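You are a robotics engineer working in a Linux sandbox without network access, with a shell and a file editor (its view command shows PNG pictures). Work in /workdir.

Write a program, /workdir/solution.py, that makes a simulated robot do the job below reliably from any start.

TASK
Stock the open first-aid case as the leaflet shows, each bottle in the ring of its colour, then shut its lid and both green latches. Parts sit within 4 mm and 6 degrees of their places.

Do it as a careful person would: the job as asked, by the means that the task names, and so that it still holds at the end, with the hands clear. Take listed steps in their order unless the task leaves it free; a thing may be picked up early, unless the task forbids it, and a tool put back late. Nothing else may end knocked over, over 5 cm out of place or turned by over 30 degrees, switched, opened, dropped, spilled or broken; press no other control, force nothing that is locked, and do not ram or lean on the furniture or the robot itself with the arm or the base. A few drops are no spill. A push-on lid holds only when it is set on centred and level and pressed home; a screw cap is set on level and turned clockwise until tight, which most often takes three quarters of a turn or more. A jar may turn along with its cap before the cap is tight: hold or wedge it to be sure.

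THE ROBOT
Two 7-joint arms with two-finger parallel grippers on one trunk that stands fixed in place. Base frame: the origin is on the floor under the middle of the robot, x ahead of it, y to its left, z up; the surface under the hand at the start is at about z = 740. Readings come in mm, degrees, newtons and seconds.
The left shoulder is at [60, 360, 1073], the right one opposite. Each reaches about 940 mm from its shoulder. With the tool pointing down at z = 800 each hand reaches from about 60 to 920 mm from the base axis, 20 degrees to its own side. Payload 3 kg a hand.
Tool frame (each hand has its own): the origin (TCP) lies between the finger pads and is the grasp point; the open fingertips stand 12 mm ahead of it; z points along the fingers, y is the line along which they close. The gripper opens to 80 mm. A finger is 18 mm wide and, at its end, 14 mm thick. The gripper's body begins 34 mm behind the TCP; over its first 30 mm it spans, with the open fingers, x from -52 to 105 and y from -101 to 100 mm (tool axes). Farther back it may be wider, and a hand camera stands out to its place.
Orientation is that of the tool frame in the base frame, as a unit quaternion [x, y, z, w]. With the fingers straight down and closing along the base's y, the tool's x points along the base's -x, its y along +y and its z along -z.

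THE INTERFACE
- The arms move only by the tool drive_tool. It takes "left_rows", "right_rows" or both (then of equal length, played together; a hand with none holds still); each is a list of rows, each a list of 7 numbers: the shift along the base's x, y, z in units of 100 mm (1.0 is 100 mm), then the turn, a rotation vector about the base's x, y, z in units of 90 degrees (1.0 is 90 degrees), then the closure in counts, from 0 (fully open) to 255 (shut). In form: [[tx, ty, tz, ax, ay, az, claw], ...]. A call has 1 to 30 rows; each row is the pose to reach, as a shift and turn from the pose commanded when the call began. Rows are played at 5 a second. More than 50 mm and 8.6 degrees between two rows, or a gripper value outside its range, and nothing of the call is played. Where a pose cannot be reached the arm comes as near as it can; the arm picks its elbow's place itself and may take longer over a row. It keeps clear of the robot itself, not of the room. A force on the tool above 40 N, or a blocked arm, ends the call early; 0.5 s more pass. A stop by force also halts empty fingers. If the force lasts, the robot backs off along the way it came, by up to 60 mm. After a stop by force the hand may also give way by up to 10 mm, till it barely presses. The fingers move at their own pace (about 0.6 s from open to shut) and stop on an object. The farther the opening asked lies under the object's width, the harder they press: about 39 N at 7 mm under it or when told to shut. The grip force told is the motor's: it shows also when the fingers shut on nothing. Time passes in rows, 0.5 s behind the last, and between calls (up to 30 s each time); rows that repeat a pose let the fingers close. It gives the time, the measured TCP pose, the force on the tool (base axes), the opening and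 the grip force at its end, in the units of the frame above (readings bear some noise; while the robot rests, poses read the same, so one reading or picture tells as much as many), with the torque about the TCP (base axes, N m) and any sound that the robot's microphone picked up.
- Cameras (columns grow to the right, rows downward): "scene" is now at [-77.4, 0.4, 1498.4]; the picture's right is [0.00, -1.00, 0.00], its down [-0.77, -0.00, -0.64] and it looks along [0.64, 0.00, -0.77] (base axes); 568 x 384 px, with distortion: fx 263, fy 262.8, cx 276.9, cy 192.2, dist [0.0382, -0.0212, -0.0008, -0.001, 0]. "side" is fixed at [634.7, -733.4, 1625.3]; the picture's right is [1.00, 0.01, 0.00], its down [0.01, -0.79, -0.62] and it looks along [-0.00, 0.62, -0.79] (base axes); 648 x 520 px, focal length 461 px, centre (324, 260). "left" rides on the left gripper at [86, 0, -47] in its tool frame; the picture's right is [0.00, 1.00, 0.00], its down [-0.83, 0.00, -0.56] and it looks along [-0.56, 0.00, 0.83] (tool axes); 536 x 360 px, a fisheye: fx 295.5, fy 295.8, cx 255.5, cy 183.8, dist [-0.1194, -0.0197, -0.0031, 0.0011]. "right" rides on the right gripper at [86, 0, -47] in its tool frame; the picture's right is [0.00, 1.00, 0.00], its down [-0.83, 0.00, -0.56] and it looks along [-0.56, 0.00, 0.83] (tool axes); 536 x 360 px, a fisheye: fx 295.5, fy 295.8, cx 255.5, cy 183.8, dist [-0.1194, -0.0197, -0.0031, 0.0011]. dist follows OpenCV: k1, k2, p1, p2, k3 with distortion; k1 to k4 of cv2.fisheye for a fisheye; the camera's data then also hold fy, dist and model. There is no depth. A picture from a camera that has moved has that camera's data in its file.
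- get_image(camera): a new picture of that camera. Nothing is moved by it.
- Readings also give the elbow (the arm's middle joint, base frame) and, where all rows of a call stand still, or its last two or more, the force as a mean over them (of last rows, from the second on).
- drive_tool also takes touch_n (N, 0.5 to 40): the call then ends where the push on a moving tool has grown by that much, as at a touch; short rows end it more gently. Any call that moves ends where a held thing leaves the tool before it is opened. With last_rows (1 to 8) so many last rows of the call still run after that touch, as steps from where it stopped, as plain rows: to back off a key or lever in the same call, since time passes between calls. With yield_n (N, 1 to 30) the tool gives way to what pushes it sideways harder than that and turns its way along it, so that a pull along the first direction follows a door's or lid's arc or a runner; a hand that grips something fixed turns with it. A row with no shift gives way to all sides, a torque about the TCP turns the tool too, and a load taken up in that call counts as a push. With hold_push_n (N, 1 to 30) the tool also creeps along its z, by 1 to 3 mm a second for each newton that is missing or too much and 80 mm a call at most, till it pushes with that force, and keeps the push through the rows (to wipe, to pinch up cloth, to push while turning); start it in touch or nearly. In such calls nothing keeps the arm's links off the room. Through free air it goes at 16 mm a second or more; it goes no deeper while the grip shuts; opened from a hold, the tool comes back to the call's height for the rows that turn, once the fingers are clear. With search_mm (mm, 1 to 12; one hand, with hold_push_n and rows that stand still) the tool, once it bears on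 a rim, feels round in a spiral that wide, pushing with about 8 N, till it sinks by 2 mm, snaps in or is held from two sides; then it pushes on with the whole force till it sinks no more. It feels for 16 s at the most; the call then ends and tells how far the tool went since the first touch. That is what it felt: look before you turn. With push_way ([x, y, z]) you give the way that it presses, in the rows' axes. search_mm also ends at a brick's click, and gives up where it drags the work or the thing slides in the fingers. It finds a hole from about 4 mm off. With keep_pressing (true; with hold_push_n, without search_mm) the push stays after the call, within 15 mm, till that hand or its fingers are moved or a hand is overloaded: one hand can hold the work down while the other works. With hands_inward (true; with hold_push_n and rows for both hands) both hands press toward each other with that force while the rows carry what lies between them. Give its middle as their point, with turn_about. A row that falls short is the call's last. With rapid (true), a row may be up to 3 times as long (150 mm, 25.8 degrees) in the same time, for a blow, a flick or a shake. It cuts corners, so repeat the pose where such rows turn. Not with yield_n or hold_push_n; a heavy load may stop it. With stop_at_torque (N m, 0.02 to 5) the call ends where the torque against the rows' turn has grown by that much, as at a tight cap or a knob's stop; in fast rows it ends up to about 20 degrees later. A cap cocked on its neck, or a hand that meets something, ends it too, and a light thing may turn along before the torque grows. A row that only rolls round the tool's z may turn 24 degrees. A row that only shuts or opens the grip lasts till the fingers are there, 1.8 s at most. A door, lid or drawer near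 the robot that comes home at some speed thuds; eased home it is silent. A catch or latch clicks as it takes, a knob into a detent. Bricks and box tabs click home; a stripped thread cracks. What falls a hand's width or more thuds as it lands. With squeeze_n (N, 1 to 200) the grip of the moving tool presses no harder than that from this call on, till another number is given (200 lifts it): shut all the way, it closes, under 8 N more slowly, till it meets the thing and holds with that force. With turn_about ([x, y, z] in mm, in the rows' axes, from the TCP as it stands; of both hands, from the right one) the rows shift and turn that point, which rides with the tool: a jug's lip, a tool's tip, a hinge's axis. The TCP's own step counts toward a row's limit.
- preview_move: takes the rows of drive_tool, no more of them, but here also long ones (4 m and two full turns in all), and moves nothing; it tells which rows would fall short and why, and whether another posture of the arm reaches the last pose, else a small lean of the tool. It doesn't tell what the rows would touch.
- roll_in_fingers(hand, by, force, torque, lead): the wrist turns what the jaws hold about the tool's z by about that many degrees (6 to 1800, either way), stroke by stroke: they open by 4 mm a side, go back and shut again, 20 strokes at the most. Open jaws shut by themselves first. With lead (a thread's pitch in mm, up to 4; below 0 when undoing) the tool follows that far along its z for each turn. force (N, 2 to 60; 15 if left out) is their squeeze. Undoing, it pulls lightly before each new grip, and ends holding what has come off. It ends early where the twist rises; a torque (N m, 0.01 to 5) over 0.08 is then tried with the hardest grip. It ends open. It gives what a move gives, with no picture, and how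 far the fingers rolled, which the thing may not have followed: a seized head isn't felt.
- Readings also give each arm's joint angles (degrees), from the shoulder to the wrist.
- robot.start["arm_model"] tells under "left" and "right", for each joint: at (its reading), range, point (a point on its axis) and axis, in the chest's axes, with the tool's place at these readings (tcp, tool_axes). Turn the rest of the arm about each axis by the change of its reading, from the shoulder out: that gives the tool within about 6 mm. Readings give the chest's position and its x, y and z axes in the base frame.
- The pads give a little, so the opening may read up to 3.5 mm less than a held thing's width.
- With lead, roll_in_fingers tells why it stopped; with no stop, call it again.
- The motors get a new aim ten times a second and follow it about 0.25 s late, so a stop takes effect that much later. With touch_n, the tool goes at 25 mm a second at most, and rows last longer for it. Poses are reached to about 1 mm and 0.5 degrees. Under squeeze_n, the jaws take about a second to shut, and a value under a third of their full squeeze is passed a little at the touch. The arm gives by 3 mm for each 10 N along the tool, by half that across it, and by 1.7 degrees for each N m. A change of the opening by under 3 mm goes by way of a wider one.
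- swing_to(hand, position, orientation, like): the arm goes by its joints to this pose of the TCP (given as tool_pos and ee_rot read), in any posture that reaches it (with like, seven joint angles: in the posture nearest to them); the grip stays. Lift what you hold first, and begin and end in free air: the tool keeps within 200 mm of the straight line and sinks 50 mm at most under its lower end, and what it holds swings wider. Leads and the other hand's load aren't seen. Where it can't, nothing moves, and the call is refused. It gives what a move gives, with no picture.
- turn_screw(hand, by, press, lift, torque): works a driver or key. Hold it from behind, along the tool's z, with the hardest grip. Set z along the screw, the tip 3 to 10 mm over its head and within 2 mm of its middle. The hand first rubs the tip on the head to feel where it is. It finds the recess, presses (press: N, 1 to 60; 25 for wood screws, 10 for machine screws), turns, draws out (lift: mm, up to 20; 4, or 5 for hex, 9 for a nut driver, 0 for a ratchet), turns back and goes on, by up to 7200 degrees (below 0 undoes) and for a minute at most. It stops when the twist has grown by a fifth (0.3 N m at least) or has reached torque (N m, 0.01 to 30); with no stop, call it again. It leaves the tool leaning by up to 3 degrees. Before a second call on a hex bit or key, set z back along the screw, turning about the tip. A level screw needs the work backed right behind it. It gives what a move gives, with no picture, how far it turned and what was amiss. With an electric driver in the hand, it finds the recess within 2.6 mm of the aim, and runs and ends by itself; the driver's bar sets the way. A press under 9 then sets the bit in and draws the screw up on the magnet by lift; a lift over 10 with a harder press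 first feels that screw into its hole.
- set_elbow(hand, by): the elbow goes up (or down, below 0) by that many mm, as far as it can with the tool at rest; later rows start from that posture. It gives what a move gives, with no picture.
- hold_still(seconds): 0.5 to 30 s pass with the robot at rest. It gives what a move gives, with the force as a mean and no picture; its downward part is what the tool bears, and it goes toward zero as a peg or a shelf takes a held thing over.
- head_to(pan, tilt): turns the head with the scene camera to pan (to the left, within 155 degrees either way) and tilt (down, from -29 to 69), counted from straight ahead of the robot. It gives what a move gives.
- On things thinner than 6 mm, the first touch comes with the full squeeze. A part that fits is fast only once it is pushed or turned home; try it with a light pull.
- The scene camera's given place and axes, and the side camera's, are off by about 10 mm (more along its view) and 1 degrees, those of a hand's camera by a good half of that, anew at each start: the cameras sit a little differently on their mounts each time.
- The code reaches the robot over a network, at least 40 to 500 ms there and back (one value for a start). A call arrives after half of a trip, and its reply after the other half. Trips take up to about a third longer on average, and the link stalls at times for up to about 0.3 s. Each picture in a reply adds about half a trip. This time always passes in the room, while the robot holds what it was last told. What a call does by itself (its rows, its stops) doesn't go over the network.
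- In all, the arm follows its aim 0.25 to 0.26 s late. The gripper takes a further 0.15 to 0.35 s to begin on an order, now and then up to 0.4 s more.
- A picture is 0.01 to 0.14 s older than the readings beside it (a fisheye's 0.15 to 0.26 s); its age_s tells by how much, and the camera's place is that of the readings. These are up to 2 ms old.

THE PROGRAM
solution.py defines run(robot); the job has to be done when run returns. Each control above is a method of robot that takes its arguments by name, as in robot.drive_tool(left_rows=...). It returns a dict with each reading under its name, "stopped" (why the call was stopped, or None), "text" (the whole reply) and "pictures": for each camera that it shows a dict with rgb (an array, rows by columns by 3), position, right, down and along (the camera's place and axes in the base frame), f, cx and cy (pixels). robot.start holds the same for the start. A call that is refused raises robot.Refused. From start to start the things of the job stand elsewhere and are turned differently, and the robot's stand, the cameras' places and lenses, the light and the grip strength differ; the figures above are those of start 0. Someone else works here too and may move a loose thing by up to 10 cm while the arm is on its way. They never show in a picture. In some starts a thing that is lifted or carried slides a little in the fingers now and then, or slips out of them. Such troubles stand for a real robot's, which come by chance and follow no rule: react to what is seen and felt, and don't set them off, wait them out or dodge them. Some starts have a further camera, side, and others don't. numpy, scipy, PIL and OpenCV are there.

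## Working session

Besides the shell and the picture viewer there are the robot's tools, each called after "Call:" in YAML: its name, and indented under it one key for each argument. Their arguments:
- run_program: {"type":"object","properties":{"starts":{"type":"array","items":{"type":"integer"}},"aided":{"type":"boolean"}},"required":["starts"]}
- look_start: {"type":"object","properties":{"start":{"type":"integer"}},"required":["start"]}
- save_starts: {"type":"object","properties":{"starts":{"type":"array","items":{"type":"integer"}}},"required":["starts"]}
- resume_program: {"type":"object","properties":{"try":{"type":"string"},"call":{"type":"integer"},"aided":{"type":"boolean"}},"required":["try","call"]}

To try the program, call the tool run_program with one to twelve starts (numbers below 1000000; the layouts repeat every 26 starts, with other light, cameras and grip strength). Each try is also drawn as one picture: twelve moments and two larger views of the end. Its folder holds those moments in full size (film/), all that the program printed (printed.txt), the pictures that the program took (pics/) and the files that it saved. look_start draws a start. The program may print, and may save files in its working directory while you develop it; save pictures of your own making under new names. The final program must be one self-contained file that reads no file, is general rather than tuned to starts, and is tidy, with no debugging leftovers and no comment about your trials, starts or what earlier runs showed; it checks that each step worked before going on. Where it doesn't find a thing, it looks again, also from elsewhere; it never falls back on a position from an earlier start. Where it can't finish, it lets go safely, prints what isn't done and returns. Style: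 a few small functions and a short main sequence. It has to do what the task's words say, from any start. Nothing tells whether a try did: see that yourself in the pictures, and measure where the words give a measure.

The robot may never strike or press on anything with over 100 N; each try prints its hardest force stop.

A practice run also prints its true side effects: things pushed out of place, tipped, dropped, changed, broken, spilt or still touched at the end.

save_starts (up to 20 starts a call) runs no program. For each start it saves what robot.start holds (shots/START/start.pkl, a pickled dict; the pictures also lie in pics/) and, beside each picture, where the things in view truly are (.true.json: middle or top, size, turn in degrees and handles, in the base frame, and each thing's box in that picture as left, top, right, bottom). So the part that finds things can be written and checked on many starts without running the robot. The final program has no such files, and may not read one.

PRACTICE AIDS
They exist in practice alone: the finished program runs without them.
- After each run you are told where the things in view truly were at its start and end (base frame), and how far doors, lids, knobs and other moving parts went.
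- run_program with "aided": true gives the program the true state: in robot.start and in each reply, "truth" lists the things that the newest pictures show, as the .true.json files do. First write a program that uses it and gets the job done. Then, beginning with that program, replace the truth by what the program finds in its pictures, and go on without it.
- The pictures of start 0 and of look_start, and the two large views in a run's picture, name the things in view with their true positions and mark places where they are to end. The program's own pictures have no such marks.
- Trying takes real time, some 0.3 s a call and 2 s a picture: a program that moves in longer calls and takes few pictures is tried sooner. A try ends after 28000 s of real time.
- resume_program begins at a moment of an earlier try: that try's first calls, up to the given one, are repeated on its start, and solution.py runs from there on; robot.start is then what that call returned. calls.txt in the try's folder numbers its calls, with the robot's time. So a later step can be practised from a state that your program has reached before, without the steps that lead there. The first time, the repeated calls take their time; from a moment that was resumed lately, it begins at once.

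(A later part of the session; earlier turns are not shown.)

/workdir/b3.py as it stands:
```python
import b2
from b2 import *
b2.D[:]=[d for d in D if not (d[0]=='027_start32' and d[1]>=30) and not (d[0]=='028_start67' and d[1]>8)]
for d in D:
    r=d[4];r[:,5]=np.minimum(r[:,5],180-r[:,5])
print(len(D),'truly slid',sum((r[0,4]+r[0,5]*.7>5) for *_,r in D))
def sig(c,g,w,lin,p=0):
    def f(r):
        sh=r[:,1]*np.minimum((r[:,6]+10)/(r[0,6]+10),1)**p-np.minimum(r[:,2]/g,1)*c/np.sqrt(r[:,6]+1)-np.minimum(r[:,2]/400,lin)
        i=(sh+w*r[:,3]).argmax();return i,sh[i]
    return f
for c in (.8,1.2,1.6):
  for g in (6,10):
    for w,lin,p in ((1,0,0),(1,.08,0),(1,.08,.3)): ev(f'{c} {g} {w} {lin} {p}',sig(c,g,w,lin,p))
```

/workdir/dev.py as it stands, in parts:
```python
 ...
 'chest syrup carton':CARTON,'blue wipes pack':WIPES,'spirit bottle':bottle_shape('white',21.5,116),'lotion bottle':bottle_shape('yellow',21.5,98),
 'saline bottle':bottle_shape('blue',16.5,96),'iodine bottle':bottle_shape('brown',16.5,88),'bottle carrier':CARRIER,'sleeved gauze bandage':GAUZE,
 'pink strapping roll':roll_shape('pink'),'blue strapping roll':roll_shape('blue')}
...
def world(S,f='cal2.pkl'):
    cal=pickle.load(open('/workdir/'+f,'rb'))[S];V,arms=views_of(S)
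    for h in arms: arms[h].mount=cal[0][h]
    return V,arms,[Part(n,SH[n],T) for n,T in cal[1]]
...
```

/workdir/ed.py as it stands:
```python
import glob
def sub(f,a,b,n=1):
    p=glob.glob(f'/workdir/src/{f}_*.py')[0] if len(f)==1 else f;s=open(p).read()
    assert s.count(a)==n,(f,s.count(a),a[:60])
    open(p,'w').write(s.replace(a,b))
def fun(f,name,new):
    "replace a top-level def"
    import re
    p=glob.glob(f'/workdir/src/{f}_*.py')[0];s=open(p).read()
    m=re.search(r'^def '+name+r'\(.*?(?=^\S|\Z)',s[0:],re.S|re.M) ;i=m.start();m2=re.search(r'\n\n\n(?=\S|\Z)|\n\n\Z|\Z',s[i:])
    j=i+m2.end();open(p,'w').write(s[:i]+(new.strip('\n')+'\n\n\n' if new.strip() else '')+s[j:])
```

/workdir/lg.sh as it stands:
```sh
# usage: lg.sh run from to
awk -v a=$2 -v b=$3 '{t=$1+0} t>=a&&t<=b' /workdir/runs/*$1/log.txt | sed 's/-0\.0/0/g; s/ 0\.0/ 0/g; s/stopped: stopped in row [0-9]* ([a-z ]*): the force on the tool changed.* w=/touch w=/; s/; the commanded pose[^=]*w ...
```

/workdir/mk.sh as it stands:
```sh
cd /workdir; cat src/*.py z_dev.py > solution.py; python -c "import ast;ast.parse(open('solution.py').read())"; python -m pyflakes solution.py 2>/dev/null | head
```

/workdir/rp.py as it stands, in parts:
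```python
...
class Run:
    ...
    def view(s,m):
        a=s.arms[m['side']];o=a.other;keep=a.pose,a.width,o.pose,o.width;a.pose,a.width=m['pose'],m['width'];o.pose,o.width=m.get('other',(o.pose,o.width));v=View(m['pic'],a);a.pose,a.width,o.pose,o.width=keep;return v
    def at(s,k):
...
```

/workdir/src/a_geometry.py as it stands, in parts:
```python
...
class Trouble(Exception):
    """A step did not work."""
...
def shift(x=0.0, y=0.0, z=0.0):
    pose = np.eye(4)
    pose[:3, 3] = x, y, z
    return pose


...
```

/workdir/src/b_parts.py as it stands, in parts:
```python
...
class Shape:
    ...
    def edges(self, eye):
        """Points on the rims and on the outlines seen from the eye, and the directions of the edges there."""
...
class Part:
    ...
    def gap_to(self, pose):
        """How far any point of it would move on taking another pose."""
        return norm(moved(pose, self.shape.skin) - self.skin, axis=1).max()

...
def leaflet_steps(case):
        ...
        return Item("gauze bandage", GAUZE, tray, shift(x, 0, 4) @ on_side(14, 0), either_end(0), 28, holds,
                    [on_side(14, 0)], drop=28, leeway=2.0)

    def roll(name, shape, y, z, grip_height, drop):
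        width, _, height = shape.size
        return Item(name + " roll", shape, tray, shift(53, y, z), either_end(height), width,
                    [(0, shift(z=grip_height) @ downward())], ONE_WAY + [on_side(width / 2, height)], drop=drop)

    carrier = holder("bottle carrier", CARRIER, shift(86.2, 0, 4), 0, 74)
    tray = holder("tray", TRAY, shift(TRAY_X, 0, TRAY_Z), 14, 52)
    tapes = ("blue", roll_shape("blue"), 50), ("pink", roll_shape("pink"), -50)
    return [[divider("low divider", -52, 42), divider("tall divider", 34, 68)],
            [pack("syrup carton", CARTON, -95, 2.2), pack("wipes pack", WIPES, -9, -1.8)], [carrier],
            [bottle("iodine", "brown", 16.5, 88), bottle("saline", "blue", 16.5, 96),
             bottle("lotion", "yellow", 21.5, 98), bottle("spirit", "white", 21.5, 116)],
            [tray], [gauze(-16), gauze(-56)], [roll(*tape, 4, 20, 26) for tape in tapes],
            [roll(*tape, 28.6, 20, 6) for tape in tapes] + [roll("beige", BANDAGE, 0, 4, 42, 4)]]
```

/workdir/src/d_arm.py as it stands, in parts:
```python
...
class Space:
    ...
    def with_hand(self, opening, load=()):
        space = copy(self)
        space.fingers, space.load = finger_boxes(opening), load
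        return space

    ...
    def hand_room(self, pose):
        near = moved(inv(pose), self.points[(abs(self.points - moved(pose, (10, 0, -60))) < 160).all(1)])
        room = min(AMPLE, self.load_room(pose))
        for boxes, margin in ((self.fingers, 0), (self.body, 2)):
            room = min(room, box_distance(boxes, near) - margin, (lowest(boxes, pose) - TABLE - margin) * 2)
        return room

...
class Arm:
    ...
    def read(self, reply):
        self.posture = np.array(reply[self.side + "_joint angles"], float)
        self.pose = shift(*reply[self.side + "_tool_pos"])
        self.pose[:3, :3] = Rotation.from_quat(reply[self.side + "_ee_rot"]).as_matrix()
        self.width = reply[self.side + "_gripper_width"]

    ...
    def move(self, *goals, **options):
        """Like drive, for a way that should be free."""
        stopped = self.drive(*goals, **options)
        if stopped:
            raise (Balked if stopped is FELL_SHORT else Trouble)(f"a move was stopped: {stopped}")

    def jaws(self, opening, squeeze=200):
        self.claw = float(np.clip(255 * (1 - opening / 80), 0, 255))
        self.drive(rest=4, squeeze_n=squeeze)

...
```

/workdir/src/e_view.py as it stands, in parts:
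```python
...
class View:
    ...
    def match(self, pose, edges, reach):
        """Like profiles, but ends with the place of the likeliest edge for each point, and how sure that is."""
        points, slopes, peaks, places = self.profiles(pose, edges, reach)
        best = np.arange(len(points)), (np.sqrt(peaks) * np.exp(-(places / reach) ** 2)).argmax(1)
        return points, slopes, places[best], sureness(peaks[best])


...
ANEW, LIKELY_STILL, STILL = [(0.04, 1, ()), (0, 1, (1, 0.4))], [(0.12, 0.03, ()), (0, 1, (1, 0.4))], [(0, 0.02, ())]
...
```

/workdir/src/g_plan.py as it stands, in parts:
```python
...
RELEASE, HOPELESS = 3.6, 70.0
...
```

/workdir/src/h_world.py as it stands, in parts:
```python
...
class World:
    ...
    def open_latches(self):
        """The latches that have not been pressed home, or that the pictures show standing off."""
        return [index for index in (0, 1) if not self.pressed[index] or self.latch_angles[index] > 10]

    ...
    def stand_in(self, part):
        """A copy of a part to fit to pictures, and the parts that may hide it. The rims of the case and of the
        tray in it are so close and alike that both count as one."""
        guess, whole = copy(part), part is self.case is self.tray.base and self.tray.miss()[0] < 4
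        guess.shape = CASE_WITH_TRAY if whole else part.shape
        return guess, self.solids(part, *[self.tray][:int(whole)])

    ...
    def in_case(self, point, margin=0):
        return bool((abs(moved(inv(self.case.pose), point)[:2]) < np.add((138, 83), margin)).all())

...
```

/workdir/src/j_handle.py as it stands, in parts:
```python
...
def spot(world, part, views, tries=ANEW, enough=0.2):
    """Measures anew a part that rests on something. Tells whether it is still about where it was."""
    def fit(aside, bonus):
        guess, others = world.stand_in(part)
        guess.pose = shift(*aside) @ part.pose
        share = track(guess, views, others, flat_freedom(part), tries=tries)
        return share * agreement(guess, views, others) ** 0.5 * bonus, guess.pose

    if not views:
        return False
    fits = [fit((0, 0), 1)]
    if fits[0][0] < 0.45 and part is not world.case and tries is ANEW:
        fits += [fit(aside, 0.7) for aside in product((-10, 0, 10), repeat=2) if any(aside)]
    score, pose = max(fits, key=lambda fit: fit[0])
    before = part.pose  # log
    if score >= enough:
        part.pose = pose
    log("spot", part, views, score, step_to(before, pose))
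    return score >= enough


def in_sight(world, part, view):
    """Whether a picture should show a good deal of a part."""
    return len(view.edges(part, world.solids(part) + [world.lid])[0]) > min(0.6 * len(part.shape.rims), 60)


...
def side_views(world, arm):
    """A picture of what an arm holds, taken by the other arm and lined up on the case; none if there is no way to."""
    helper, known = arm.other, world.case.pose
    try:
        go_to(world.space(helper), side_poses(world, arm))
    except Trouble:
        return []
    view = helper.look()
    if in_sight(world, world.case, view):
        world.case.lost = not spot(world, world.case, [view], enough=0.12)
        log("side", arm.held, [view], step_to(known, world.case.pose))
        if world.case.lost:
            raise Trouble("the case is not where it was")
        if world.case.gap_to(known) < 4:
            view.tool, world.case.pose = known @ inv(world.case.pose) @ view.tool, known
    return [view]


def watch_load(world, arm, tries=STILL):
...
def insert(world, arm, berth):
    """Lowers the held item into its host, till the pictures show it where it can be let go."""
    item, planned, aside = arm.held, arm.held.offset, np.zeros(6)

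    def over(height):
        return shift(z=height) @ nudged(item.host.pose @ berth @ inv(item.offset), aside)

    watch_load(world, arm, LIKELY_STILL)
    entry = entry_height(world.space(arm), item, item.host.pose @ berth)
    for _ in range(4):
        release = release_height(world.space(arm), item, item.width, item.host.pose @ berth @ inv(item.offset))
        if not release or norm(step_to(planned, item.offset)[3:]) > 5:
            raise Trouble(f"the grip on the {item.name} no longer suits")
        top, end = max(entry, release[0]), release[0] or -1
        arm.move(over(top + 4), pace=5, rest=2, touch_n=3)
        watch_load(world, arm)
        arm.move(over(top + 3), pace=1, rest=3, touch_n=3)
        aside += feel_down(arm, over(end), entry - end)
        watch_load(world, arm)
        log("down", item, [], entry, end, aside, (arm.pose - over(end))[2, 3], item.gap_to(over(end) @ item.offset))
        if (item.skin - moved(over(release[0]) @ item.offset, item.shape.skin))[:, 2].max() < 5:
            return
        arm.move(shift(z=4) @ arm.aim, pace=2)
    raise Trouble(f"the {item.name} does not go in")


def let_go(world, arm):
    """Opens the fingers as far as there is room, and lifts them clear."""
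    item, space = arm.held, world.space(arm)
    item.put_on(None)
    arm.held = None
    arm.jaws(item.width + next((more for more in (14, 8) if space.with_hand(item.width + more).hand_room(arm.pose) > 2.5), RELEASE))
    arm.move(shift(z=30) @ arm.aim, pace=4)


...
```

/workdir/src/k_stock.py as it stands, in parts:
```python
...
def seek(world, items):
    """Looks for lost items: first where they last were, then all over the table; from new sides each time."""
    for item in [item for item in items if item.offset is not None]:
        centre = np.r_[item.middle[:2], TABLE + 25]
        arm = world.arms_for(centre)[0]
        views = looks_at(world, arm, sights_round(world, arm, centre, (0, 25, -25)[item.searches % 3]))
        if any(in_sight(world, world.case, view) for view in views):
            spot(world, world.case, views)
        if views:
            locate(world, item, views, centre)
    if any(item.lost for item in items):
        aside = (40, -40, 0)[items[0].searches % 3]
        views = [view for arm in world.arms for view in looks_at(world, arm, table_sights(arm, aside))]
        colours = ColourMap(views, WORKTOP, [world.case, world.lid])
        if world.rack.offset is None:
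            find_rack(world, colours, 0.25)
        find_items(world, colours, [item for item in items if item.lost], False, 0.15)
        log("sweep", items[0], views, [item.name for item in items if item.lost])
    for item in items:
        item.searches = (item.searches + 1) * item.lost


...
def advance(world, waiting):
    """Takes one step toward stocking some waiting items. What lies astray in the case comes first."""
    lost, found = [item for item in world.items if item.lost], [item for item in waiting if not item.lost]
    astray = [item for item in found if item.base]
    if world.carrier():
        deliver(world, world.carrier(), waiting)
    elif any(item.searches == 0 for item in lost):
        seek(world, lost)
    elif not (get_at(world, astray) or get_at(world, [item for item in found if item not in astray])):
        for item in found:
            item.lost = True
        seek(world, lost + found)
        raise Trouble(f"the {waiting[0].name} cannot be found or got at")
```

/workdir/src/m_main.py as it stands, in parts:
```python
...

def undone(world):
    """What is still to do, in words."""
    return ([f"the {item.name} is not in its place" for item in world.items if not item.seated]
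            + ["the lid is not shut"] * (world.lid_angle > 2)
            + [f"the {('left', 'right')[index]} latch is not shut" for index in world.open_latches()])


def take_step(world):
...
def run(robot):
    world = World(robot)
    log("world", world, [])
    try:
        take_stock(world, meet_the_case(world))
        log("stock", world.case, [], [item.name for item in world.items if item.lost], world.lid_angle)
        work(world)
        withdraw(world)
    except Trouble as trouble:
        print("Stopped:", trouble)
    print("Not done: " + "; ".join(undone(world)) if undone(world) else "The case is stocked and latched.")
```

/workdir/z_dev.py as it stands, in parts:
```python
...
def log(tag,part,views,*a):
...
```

```bash
cd /workdir && sh lg.sh 028_start74 540 1260 130 | grep -v "spot case\|touch w" | cut -d' ' -f2- | sed 's/iodine bottle/io/; s/bottle carrier/car/' | awk 'NR<=62' | cut -c1-110
```

```text
#90 load io 0.61 0.61 [0.1 -0.1 0 0 0.2 -0.1] err[-4.1 -0.2 -0.1]
#91 met io [-26.7 -25.5 19.7] [-0.1 2.4 2.8] [1.4 -0.4 0.3] [-0.8 3.2 2.8]
#92 met io [-27.6 -25.1 18.8] [0.1 0.4 0.3] [0.1 -0.4 0.2] [-0.2 0.7 0.3]
#93 met io [-27.5 -24.2 17.6] [-0.1 0.1 0] [0.2 -0.1 0.3] [-0.4 0 0]
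#94 met io [-27.6 -24.3 17.0] [0.1 0.5 -0.1] [0.6 -0.5 0] [-0.3 0.2 -0.1]
#95 load io 0.18 0.18 [0.1 0 -0.1 0 -0.2 0] err[-4.5 -0.8 -0.2]
#97 side io [1.1 -0.9 0 0 0 -0.3]
#98 load io 0.33 0.61 [-2.4 0 -13.9 0 3.6 0] err[-4.4 -0.9 -0.2]
#99 down io 18 -1 [-1.6 -1.2 0 0 0 0.2] 12.55 15.53
#100 TROUBLE case the grip on the io no longer suits
#102 load io 03 03 [0.1 0 0.3 0 0 0] err[0.4 0.8 11.9]
#104 side io [3.4 -3.5 0 0 0 -0.9]
#105 load io 0.25 0.65 [7.1 0 8.7 0 6.5 0] err[0.4 0.7 11.8]
#106 TROUBLE case a move was stopped: the arm fell short
#107 plan io left direct 8.07 [0.0 0 80.0]
#108 spot io 0.37 [-1.8 -1.8 0 0 0 0] err[-0.7 1.2 5.1]
#109 spot io 0.32 [0.3 -0.7 0 0 0 0] err[-0.3 0.5 5.1]
#110 grip io 24.60 [-0.5 -0.3 0.5 -0.2 0 0.1] 139
#112 spot car 0.38 [0.0 -0.1 0 0 0 -0.1] err[-0.5 2.3 0.2]
#113 load io 0.81 0.81 [0 0 -0.1 0 -0.1 0] err[-0.4 0.7 4.5]
#115 spot car 0.29 [0 -0.2 0 0 0 0] err[-0.5 2.3 0.2]
#116 load io 0.74 0.74 [-0.1 -0.1 -0.1 0.1 -0.2 0] err[-0.1 0.5 4.8]
#117 met io [-26.6 -25.4 8.9] [-0.1 -0.5 3.2] [-0.3 0.2 -0.1] [0 -0.6 3.2]
#118 met io [-26.7 -26.8 9.0] [0.2 0.4 3.1] [0.4 -0.1 -0.1] [0.4 0.4 3.1]
#119 met io [-26.0 -26.8 8.9] [0.3 0.4 3.2] [0 0 0.1] [0.6 0.8 3.2]
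#120 met io [-25.4 -25.7 9.0] [0.1 0.2 3.2] [-0.1 -0.1 0.2] [0.2 0.5 3.2]
#121 met io [-25.4 -25.1 9.0] [0.1 0.1 3.3] [0.2 0 0.2] [0.2 -0.1 3.3]
#123 spot car 0.31 [-0.2 0.2 0 0 0 0] err[1.2 -0.6 0.2]
#124 load io 0.74 0.74 [-0.1 -0.1 0.2 0 0.1 0] err[-0.3 0.7 5.3]
#125 down io 18 -1 [-1.0 1.6 0 0 0 0.1] 7.15 7.26
#127 spot car 0.35 [-0.2 0.2 0 0 0 0] err[1.1 -0.3 0.2]
#128 load io 0.74 0.74 [-0.1 -0.1 0 0 0 0] err[-0.2 0.8 5.0]
#129 met io [-25.1 -26.0 8.9] [0.3 0 0.3] [-0.3 -0.2 0] [0.3 0.4 0.3]
#130 met io [-25.0 -25.0 8.8] [0.3 0.2 0.6] [-0.1 -0.3 -0.1] [0.2 0.4 0.6]
#131 met io [-24.9 -23.9 9.0] [0.3 0.1 3.2] [0.1 -0.1 -0.2] [0.5 0.1 3.2]
#132 met io [-23.8 -24.6 9.1] [-0.5 0 -0.1] [-0.2 0.2 -0.1] [-0.7 0.4 -0.1]
#133 met io [-24.6 -24.8 9.0] [0.1 0.1 3.2] [0.0 -0.5 0] [-0.3 0.1 3.2]
#135 spot car 0.28 [-0.1 0.3 0 0 0 0] err[0.8 -1.1 0.2]
#136 load io 0.72 0.72 [-0.1 -0.1 0 0.1 -0.1 0] err[-0.3 0.6 5.1]
#137 down io 18 -1 [-2.0 1.8 0 0 0 0] 7.95 8.01
#139 spot car 0.33 [-0.2 0.3 0 0 0 -0.1] err[0.6 -0.8 0.2]
#140 load io 0.71 0.71 [-0.2 0 -0.1 0 -0.2 0] err[-0.4 0.6 4.6]
#141 met io [-24.2 -24.9 9.0] [0 0.1 3.1] [0 -0.4 -0.3] [-0.6 0.3 3.1]
#142 met io [-24.9 -23.9 9.0] [-0.1 -0.7 0.1] [-0.8 0 -0.3] [-0.2 -0.4 0.1]
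#143 met io [-25.3 -24.6 9.1] [0 -0.1 0.6] [0.0 -0.3 0] [-0.4 -0.2 0.6]
#144 met io [-26.2 -24.8 9.0] [-0.3 0 0.7] [-0.1 0 -0.2] [-0.6 0.2 0.7]
#145 met io [-26.3 -24.8 8.9] [-0.1 0.1 0.5] [-0.2 -0.3 -0.2] [-0.6 0.5 0.5]
#147 spot car 0.46 [-0.3 -0.2 0 0 0 0] err[0.2 0 0.2]
#148 load io 0.67 0.67 [-0.2 -0.1 -0.1 0.1 -0.2 0] err[-1.0 0.3 5.1]
#149 down io 18 -1 [-1.4 -0.4 0 0 0 -0.4] 7.95 8.03
#151 spot car 0.50 [-0.1 0 0 0 0 0] err[0.0 0.2 0.2]
#152 load io 0.71 0.71 [-0.1 0 -0.2 0.1 -0.3 0] err[-1.1 1.0 5.4]
#153 met io [-26.1 -24.7 8.8] [0.0 -0.1 3.1] [0.0 -0.1 0.3] [-0.1 -0.3 3.1]
#154 met io [-26.8 -25.6 8.9] [0.2 -0.1 0.7] [0.1 -0.1 0.2] [0.2 -0.2 0.7]
#155 met io [-26.7 -25.8 8.8] [0.1 0 3.4] [0.2 -0.2 0.2] [0 -0.4 3.4]
#156 met io [-25.7 -26.6 9.1] [-1.0 0.3 3.2] [0.5 0.3 0.3] [-1.5 0.1 3.2]
#157 met io [-26.7 -27.2 8.8] [0.1 0.1 0.6] [0.2 0 0.1] [0.2 -0.1 0.6]
#159 spot car 0.40 [0.3 -0.3 0 0 0 0] err[-0.6 -0.1 0.2]
#160 load io 0.76 0.76 [-0.2 -0.1 0.2 0 0 0] err[-0.2 0.8 4.7]
#161 down io 18 -1 [0.8 0 0 0 0 0] 8.55 8.62
#162 TROUBLE case the io does not go in
#164 spot car 0.63 [0.3 0 0 0 0 0] err[-0.4 0 0.2]
```

```bash
cd /workdir && cat > t16.py <<'E'
import glob,re,numpy as np,collections
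G=collections.defaultdict(list);B=collections.defaultdict(list)
for f in sorted(glob.glob('runs/02[578]_*/log.txt')):
    prev='';was=True
    for l in open(f):
        m=re.match(r'\d+s #(\d+) load (\D+) (\S+) (\S+) \[(.*?)\] err\[(.*)\]',l)
        if ' grip ' in l: was=False
        if m and ' side ' not in prev and 'divider' not in l:
            e=np.linalg.norm(np.array(m[6].split(),float));k=m[2].split()[-1];s=float(m[4])
            if e<2 and not was: G[k].append(s)
            elif e>3 and not was: B[k].append((f[5:8]+f[14:16]+'#'+m[1],s,round(float(e))));was=True
        prev=l
for k in G: print(k,len(G[k]),np.percentile(G[k],[2,5,10,25,50]).round(2),' '.join(f'{a}:{s}/{e}' for a,s,e in B[k] if s>0.35),len(B[k]))
E
python t16.py;  sh lg.sh 028_start76 1060 1700 130 | grep "spot case" | cut -d' ' -f2,5- | awk '{print $1,$2,$3,$4,$9,$10}' | tr '\n' ';'
```

```text
carton 69 [0.71 0.72 0.73 0.78 0.81] 02546#42:0.74/4 02861#56:0.8/4 2
pack 67 [0.69 0.7  0.72 0.76 0.79] 02533#62:0.76/5 02546#62:0.72/4 2
carrier 79 [0.54 0.56 0.6  0.66 0.69] 02730#128:0.6/4 02739#98:0.69/16 2
bottle 282 [0.54 0.58 0.63 0.67 0.73] 02736#112:0.65/4 02737#150:0.43/9 02738#163:0.49/5 02874#88:0.71/5 02874#113:0.81/5 7
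bandage 132 [0.48 0.56 0.67 0.71 0.78] 02739#296:0.36/12 1
roll 254 [0.53 0.55 0.59 0.67 0.71]  0
#219 0.36 [0 -0.2 err[1.6 0.7;#224 0.47 [0.1 0.2 err[1.7 0.9;#231 0.44 [-2.5 9.2 err[-0.8 10.0;#237 0.24 [0.5 -0.2 err[-0.3 9.8;#240 0.26 [0.1 -0.1 err[-0.2 9.7;#248 0.26 [0.1 -0.2 err[-0.2 9.6;#252 0.27 [0.0 -0.2 err[-0.1 9.4;#260 0.28 [0.0 -0.1 err[-0.1 9.3;#264 0.28 [-0.1 0 err[-0.2 9.3;#272 0.26 [0 0 err[-0.2 9.3;#276 0.27 [0 0 err[-0.3 9.3;#284 0.27 [0.1 0 err[-0.2 9.4;#289 0.30 [0.1 0 err[-0.1 9.4;#292 0.26 [-0.1 0 err[-0.1 9.4;#300 0.26 [-0.1 0.1 err[-0.2 9.5;#304 0.27 [0.0 -0.1 err[-0.2 9.5;#312 0.27 [-0.1 -0.1 err[-0.3 9.4;#316 0.28 [0.1 -0.1 err[-0.2 9.3;#324 0.24 [-0.1 0 err[-0.3 9.4;#328 0.26 [-0.1 0 err[-0.4 9.4;#336 0.21 [0.0 -0.1 err[-0.4 9.3;#341 0.30 [0.0 0 err[-0.4 9.3;#348 0.43 [1.0 -7.8 err[0.7 1.5;#351 0.47 [0.1 0 err[0.8 1.5;#355 0.37 [0.1 0 err[0.9 1.5;#358 0.36 [1.0 -0.7 err[1.9 0.8;#362 0.53 [2.8 -2.7 err[0.7 0.8;#369 0.54 [0 -0.1 err[0.6 0.7;#372 0.45 [-0.1 0.2 err[0.5 0.9;
```

```bash
cd /workdir && cat > t17.py <<'E'
from rp import *
import re
for f in sorted(glob.glob('runs/02[578]_*/log.txt')):
    L=open(f).read().splitlines();R=None
    for i,l in enumerate(L[:-1]):
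        m=re.match(r'\d+s #(\d+) spot case (\S+) \[(.*?)\] err\[(.*)\]',l)
        if m:
            d=np.array(m[3].split(),float);e=np.array(m[4].split(),float)[:2];g=norm(d[:2])+abs(d[5])*2.4
            nx=L[i+1].split()[2:4]
            if g>(4 if nx[0]=='side' else 3):
                R=R or Run(f[5:16]);w,p,V=R.at(int(m[1]));gs,o=w.stand_in(p);n=sum(len(v.edges(gs,o)[0]) for v in V)
                print(f[6:8]+f[14:16],m[1],m[2],f'g{g:.0f} {norm(e-d[:2]):.0f}>{norm(e):.0f}',nx[0],f'n{n}',end=' | ')
E
python t17.py
```

```text
2531 53 0.55 g4 4>1 insp n1036 | 2531 70 0.55 g5 4>1 insp n1097 | 2531 240 0.53 g5 4>1 spot n1824 | 2533 71 0.54 g5 5>1 insp n1096 | 2535 85 0.80 g7 4>1 load n401 | 2537 50 0.62 g8 6>0 insp n1030 | 2537 67 0.64 g4 3>1 insp n1134 | 2541 22 0.38 g6 1>1 side n665 | 2541 37 0.58 g3 1>0 insp n1234 | 2541 67 0.59 g5 4>0 insp n1101 | 2541 230 0.39 g4 3>0 spot n937 | 2541 319 0.33 g5 4>1 lid n2072 | 2544 25 0.44 g6 1>3 side n344 | 2544 29 0.48 g4 3>0 insp n1012 | 2544 42 0.61 g6 5>1 insp n966 | 2546 51 0.58 g6 5>0 insp n873 | 2546 221 0.38 g6 4>2 spot n2128 | 2730 58 0.55 g6 4>0 insp n718 | 2730 77 0.52 g4 0>4 seek n290 | 2730 83 0.66 g5 4>2 load n102 | 2730 90 0.40 g5 7>5 insp n666 | 2730 94 0.50 g5 5>0 spot n311 | 2730 300 0.48 g7 3>3 spot n1869 | 2732 32 0.75 g10 5>1 spot n649 | 2733 64 0.59 g4 3>1 insp n1095 | 2733 233 0.55 g5 2>1 plan n1326 | 2733 248 0.44 g5 3>2 spot n1986 | 2734 201 0.64 g8 7>1 insp n890 | 2734 367 0.50 g5 2>2 spot n1822 | 2736 51 0.53 g8 7>1 insp n992 | 2736 235 0.53 g4 2>2 spot n2358 | 2737 47 0.63 g7 6>1 insp n1102 | 2737 59 0.62 g4 1>3 seek n540 | 2737 65 0.80 g4 3>1 load n522 | 2737 174 0.56 g4 1>3 side n245 | 2737 178 0.70 g4 3>1 spot n550 | 2737 281 0.61 g4 4>1 spot n2144 | 2738 55 0.49 g7 7>1 insp n935 | 2739 51 0.63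 g7 6>0 insp n1060 | 2739 189 0.75 g5 2>1 load n148 | 2747 32 0.62 g3 3>1 spot n649 | 2859 54 0.58 g6 6>0 insp n1052 | 2859 228 0.55 g4 4>1 spot n2209 | 2859 248 0.59 g4 4>1 spot n2071 | 2861 49 0.53 g6 0>5 seek n508 | 2861 55 0.71 g8 5>1 load n461 | 2861 68 0.56 g7 7>1 insp n1052 | 2866 50 0.54 g6 6>1 insp n876 | 2866 242 0.61 g3 3>1 spot n2011 | 2869 50 0.59 g8 6>1 insp n1029 | 2869 68 0.72 g4 3>1 insp n1086 | 2870 43 0.67 g7 6>1 insp n781 | 2870 61 0.59 g5 4>1 insp n1068 | 2871 54 0.42 g4 4>1 insp n1032 | 2871 155 0.51 g5 0>4 side n463 | 2871 162 0.65 g4 4>0 spot n440 | 2873 67 0.46 g5 5>1 insp n1145 | 2873 248 0.52 g3 3>2 spot n1841 | 2873 321 0.32 g3 4>3 lid n2023 | 2874 50 0.61 g4 4>1 insp n809 | 2874 103 0.47 g7 0>5 side n259 | 2874 111 0.73 g6 5>1 spot n501 | 2874 339 0.47 g7 2>4 spot n1955 | 2874 342 0.51 g3 4>1 seek n5391 | 2875 112 0.58 g5 4>0 insp n931 | 2875 267 0.52 g3 1>1 spot n1452 | 2876 45 0.52 g7 7>1 insp n944 | 2876 62 0.57 g6 5>0 insp n1083 | 2876 231 0.44 g10 2>10 seek n172 | 2876 348 0.43 g9 9>2 spot n1092 | 2876 362 0.53 g4 4>1 spot n2048 | 
```

```bash
cd /workdir && cat > e11.py <<'E'
from ed import *
sub('j','''    if fits[0][0] < 0.45 and part is not world.case and tries is ANEW:
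''','''    if fits[0][0] < (0.33 if part is world.case else 0.45) and tries is not STILL:
''')
sub('k','''        if any(in_sight(world, world.case, view) for view in views):
            spot(world, world.case, views)
''','''        if world.in_case(centre, 40):
            spot(world, world.case, views)
''')
sub('j','''        if world.case.gap_to(known) < 4:
            view.tool, world.case.pose = known @ inv(world.case.pose) @ view.tool, known
''','''        if world.case.gap_to(known) < 4:
            view.tool = known @ inv(world.case.pose) @ view.tool
        if world.case.gap_to(known) < (4 if arm.held is world.tray else 12):
            world.case.pose = known
''')
fun('j','let_go','''
def let_go(world, arm, base, offset):
    """Opens the fingers as far as there is room, and lifts them clear. The item comes to rest at an offset in a base."""
    item, space = arm.held, world.space(arm)
    item.base, item.offset, arm.held = base, offset, None
    arm.jaws(item.width + next((more for more in (14, 8) if space.with_hand(item.width + more).hand_room(arm.pose) > 2.5), RELEASE))
    arm.move(shift(z=30) @ arm.aim, pace=4)
''')
sub('j','''    let_go(world, arm)
    item.base, item.offset = item.host, approach.twin
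''','''    item.lost = True
    let_go(world, arm, item.host, approach.twin)
    item.lost = False
''')
sub('j','''            let_go(world, arm)
            item.pose = frame @ approach.twin
''','''            let_go(world, arm, None, frame @ approach.twin)
''')
sub('j','''    for _ in range(4):
        release = release_height''','''    for slack in (5, 5, max(entry - 7, 5), max(entry - 7, 5)):
        release = release_height''')
sub('j','''item.shape.skin))[:, 2].max() < 5:''','''item.shape.skin))[:, 2].max() < max(slack - release[0], 5):''')
sub('j','''    for slack in (5, 5, max(entry - 7, 5), max(entry - 7, 5)):''','''    for slack in (0, 0, entry - 7, entry - 7):''')
sub('j','''    """Lowers the held item into its host, till the pictures show it where it can be let go."""''','''    """Lowers the held item into its host, till the pictures show it where it can be let go, or else well inside."""''')
sub('j','''    item.lost = True
    let_go(world, arm, item.host, approach.twin)
    item.lost = False
''','''    let_go(world, arm, item.host, approach.twin)
''')
E
python e11.py; cat > t13.py <<'E'
from rp import *
import re
for f in sorted(glob.glob('runs/02[8]_*/log.txt')):
    R=None
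    for l in open(f):
        m=re.match(r'\d+s #(\d+) spot case (\S+) \[(.*?)\] err\[(.*)\]',l)
        if m and float(m[2])<.33:
            R=R or Run(f[5:16]);w,p,vs=R.at(int(m[1]));e=np.array(m[4].split(),float);c=p.middle
            for i in w.items: i.imprint=None
            ok=spot(w,p,vs,LIKELY_STILL);d=p.middle-c
            print(f[14:16],m[1],m[2],f'{norm(e[:2]):.0f}>{norm((e+d)[:2]):.0f}',end=' | ')
E
timeout 500 python t13.py
```

```text
61 10 0.32 2>2 | 61 37 0.32 2>2 | 61 218 0.32 1>1 | 66 32 0.27 1>1 | 68 13 0.28 1>4 | 68 284 0.31 1>1 | 70 25 0.20 0>4 | 71 346 0.31 2>2 | 71 349 0.31 2>2 | 71 352 0.29 2>2 | 73 321 0.32 3>2 | 74 89 0.31 1>7 | 74 450 0.32 2>2 | 76 237 0.24 10>2 | 76 240 0.26 10>2 | 76 248 0.26 10>0 | 76 252 0.27 9>0 | 76 260 0.28 9>0 | 76 264 0.28 9>0 | 76 272 0.26 9>0 | 76 276 0.27 9>0 | 76 284 0.27 9>0 | 76 289 0.30 9>0 | 76 292 0.26 9>0 | 76 300 0.26 10>0 | 76 304 0.27 10>0 | 76 312 0.27 9>0 | 76 316 0.28 9>0 | 76 324 0.24 9>1 | 76 328 0.26 9>4 | 76 336 0.21 9>3 | 76 341 0.30 9>2 | 76 441 0.32 2>2 | 
```

```bash
cd /workdir
sed -i 's/^    print("Not done: " + "; ".join(undone(world)) if undone(world) else "The case is stocked and latched.")/    print("Not done: " + ", ".join(undone(world)) if undone(world) else "The case is stocked and latched.")/' src/m_main.py && python - <<'E'
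import sys;sys.path.insert(0,'/workdir')
from ed import *
fun('m','undone','''
def undone(world):
    """What is still to do, in words."""
    return ([f"placing the {item.name}" for item in world.items if not item.seated]
            + ["shutting the lid"] * (world.lid_angle > 2)
            + [f"shutting the {('left', 'right')[index]} latch" for index in world.open_latches()])
''')
sub('k','''        seek(world, lost + found)
        raise Trouble(f"the {waiting[0].name} cannot be found or got at")
''','''        seek(world, lost + found)
        if not any(item.seated for item in waiting):
            raise Trouble(f"the {waiting[0].name} cannot be found or got at")
''')
E
sh mk.sh
```

```text
(no output)
```

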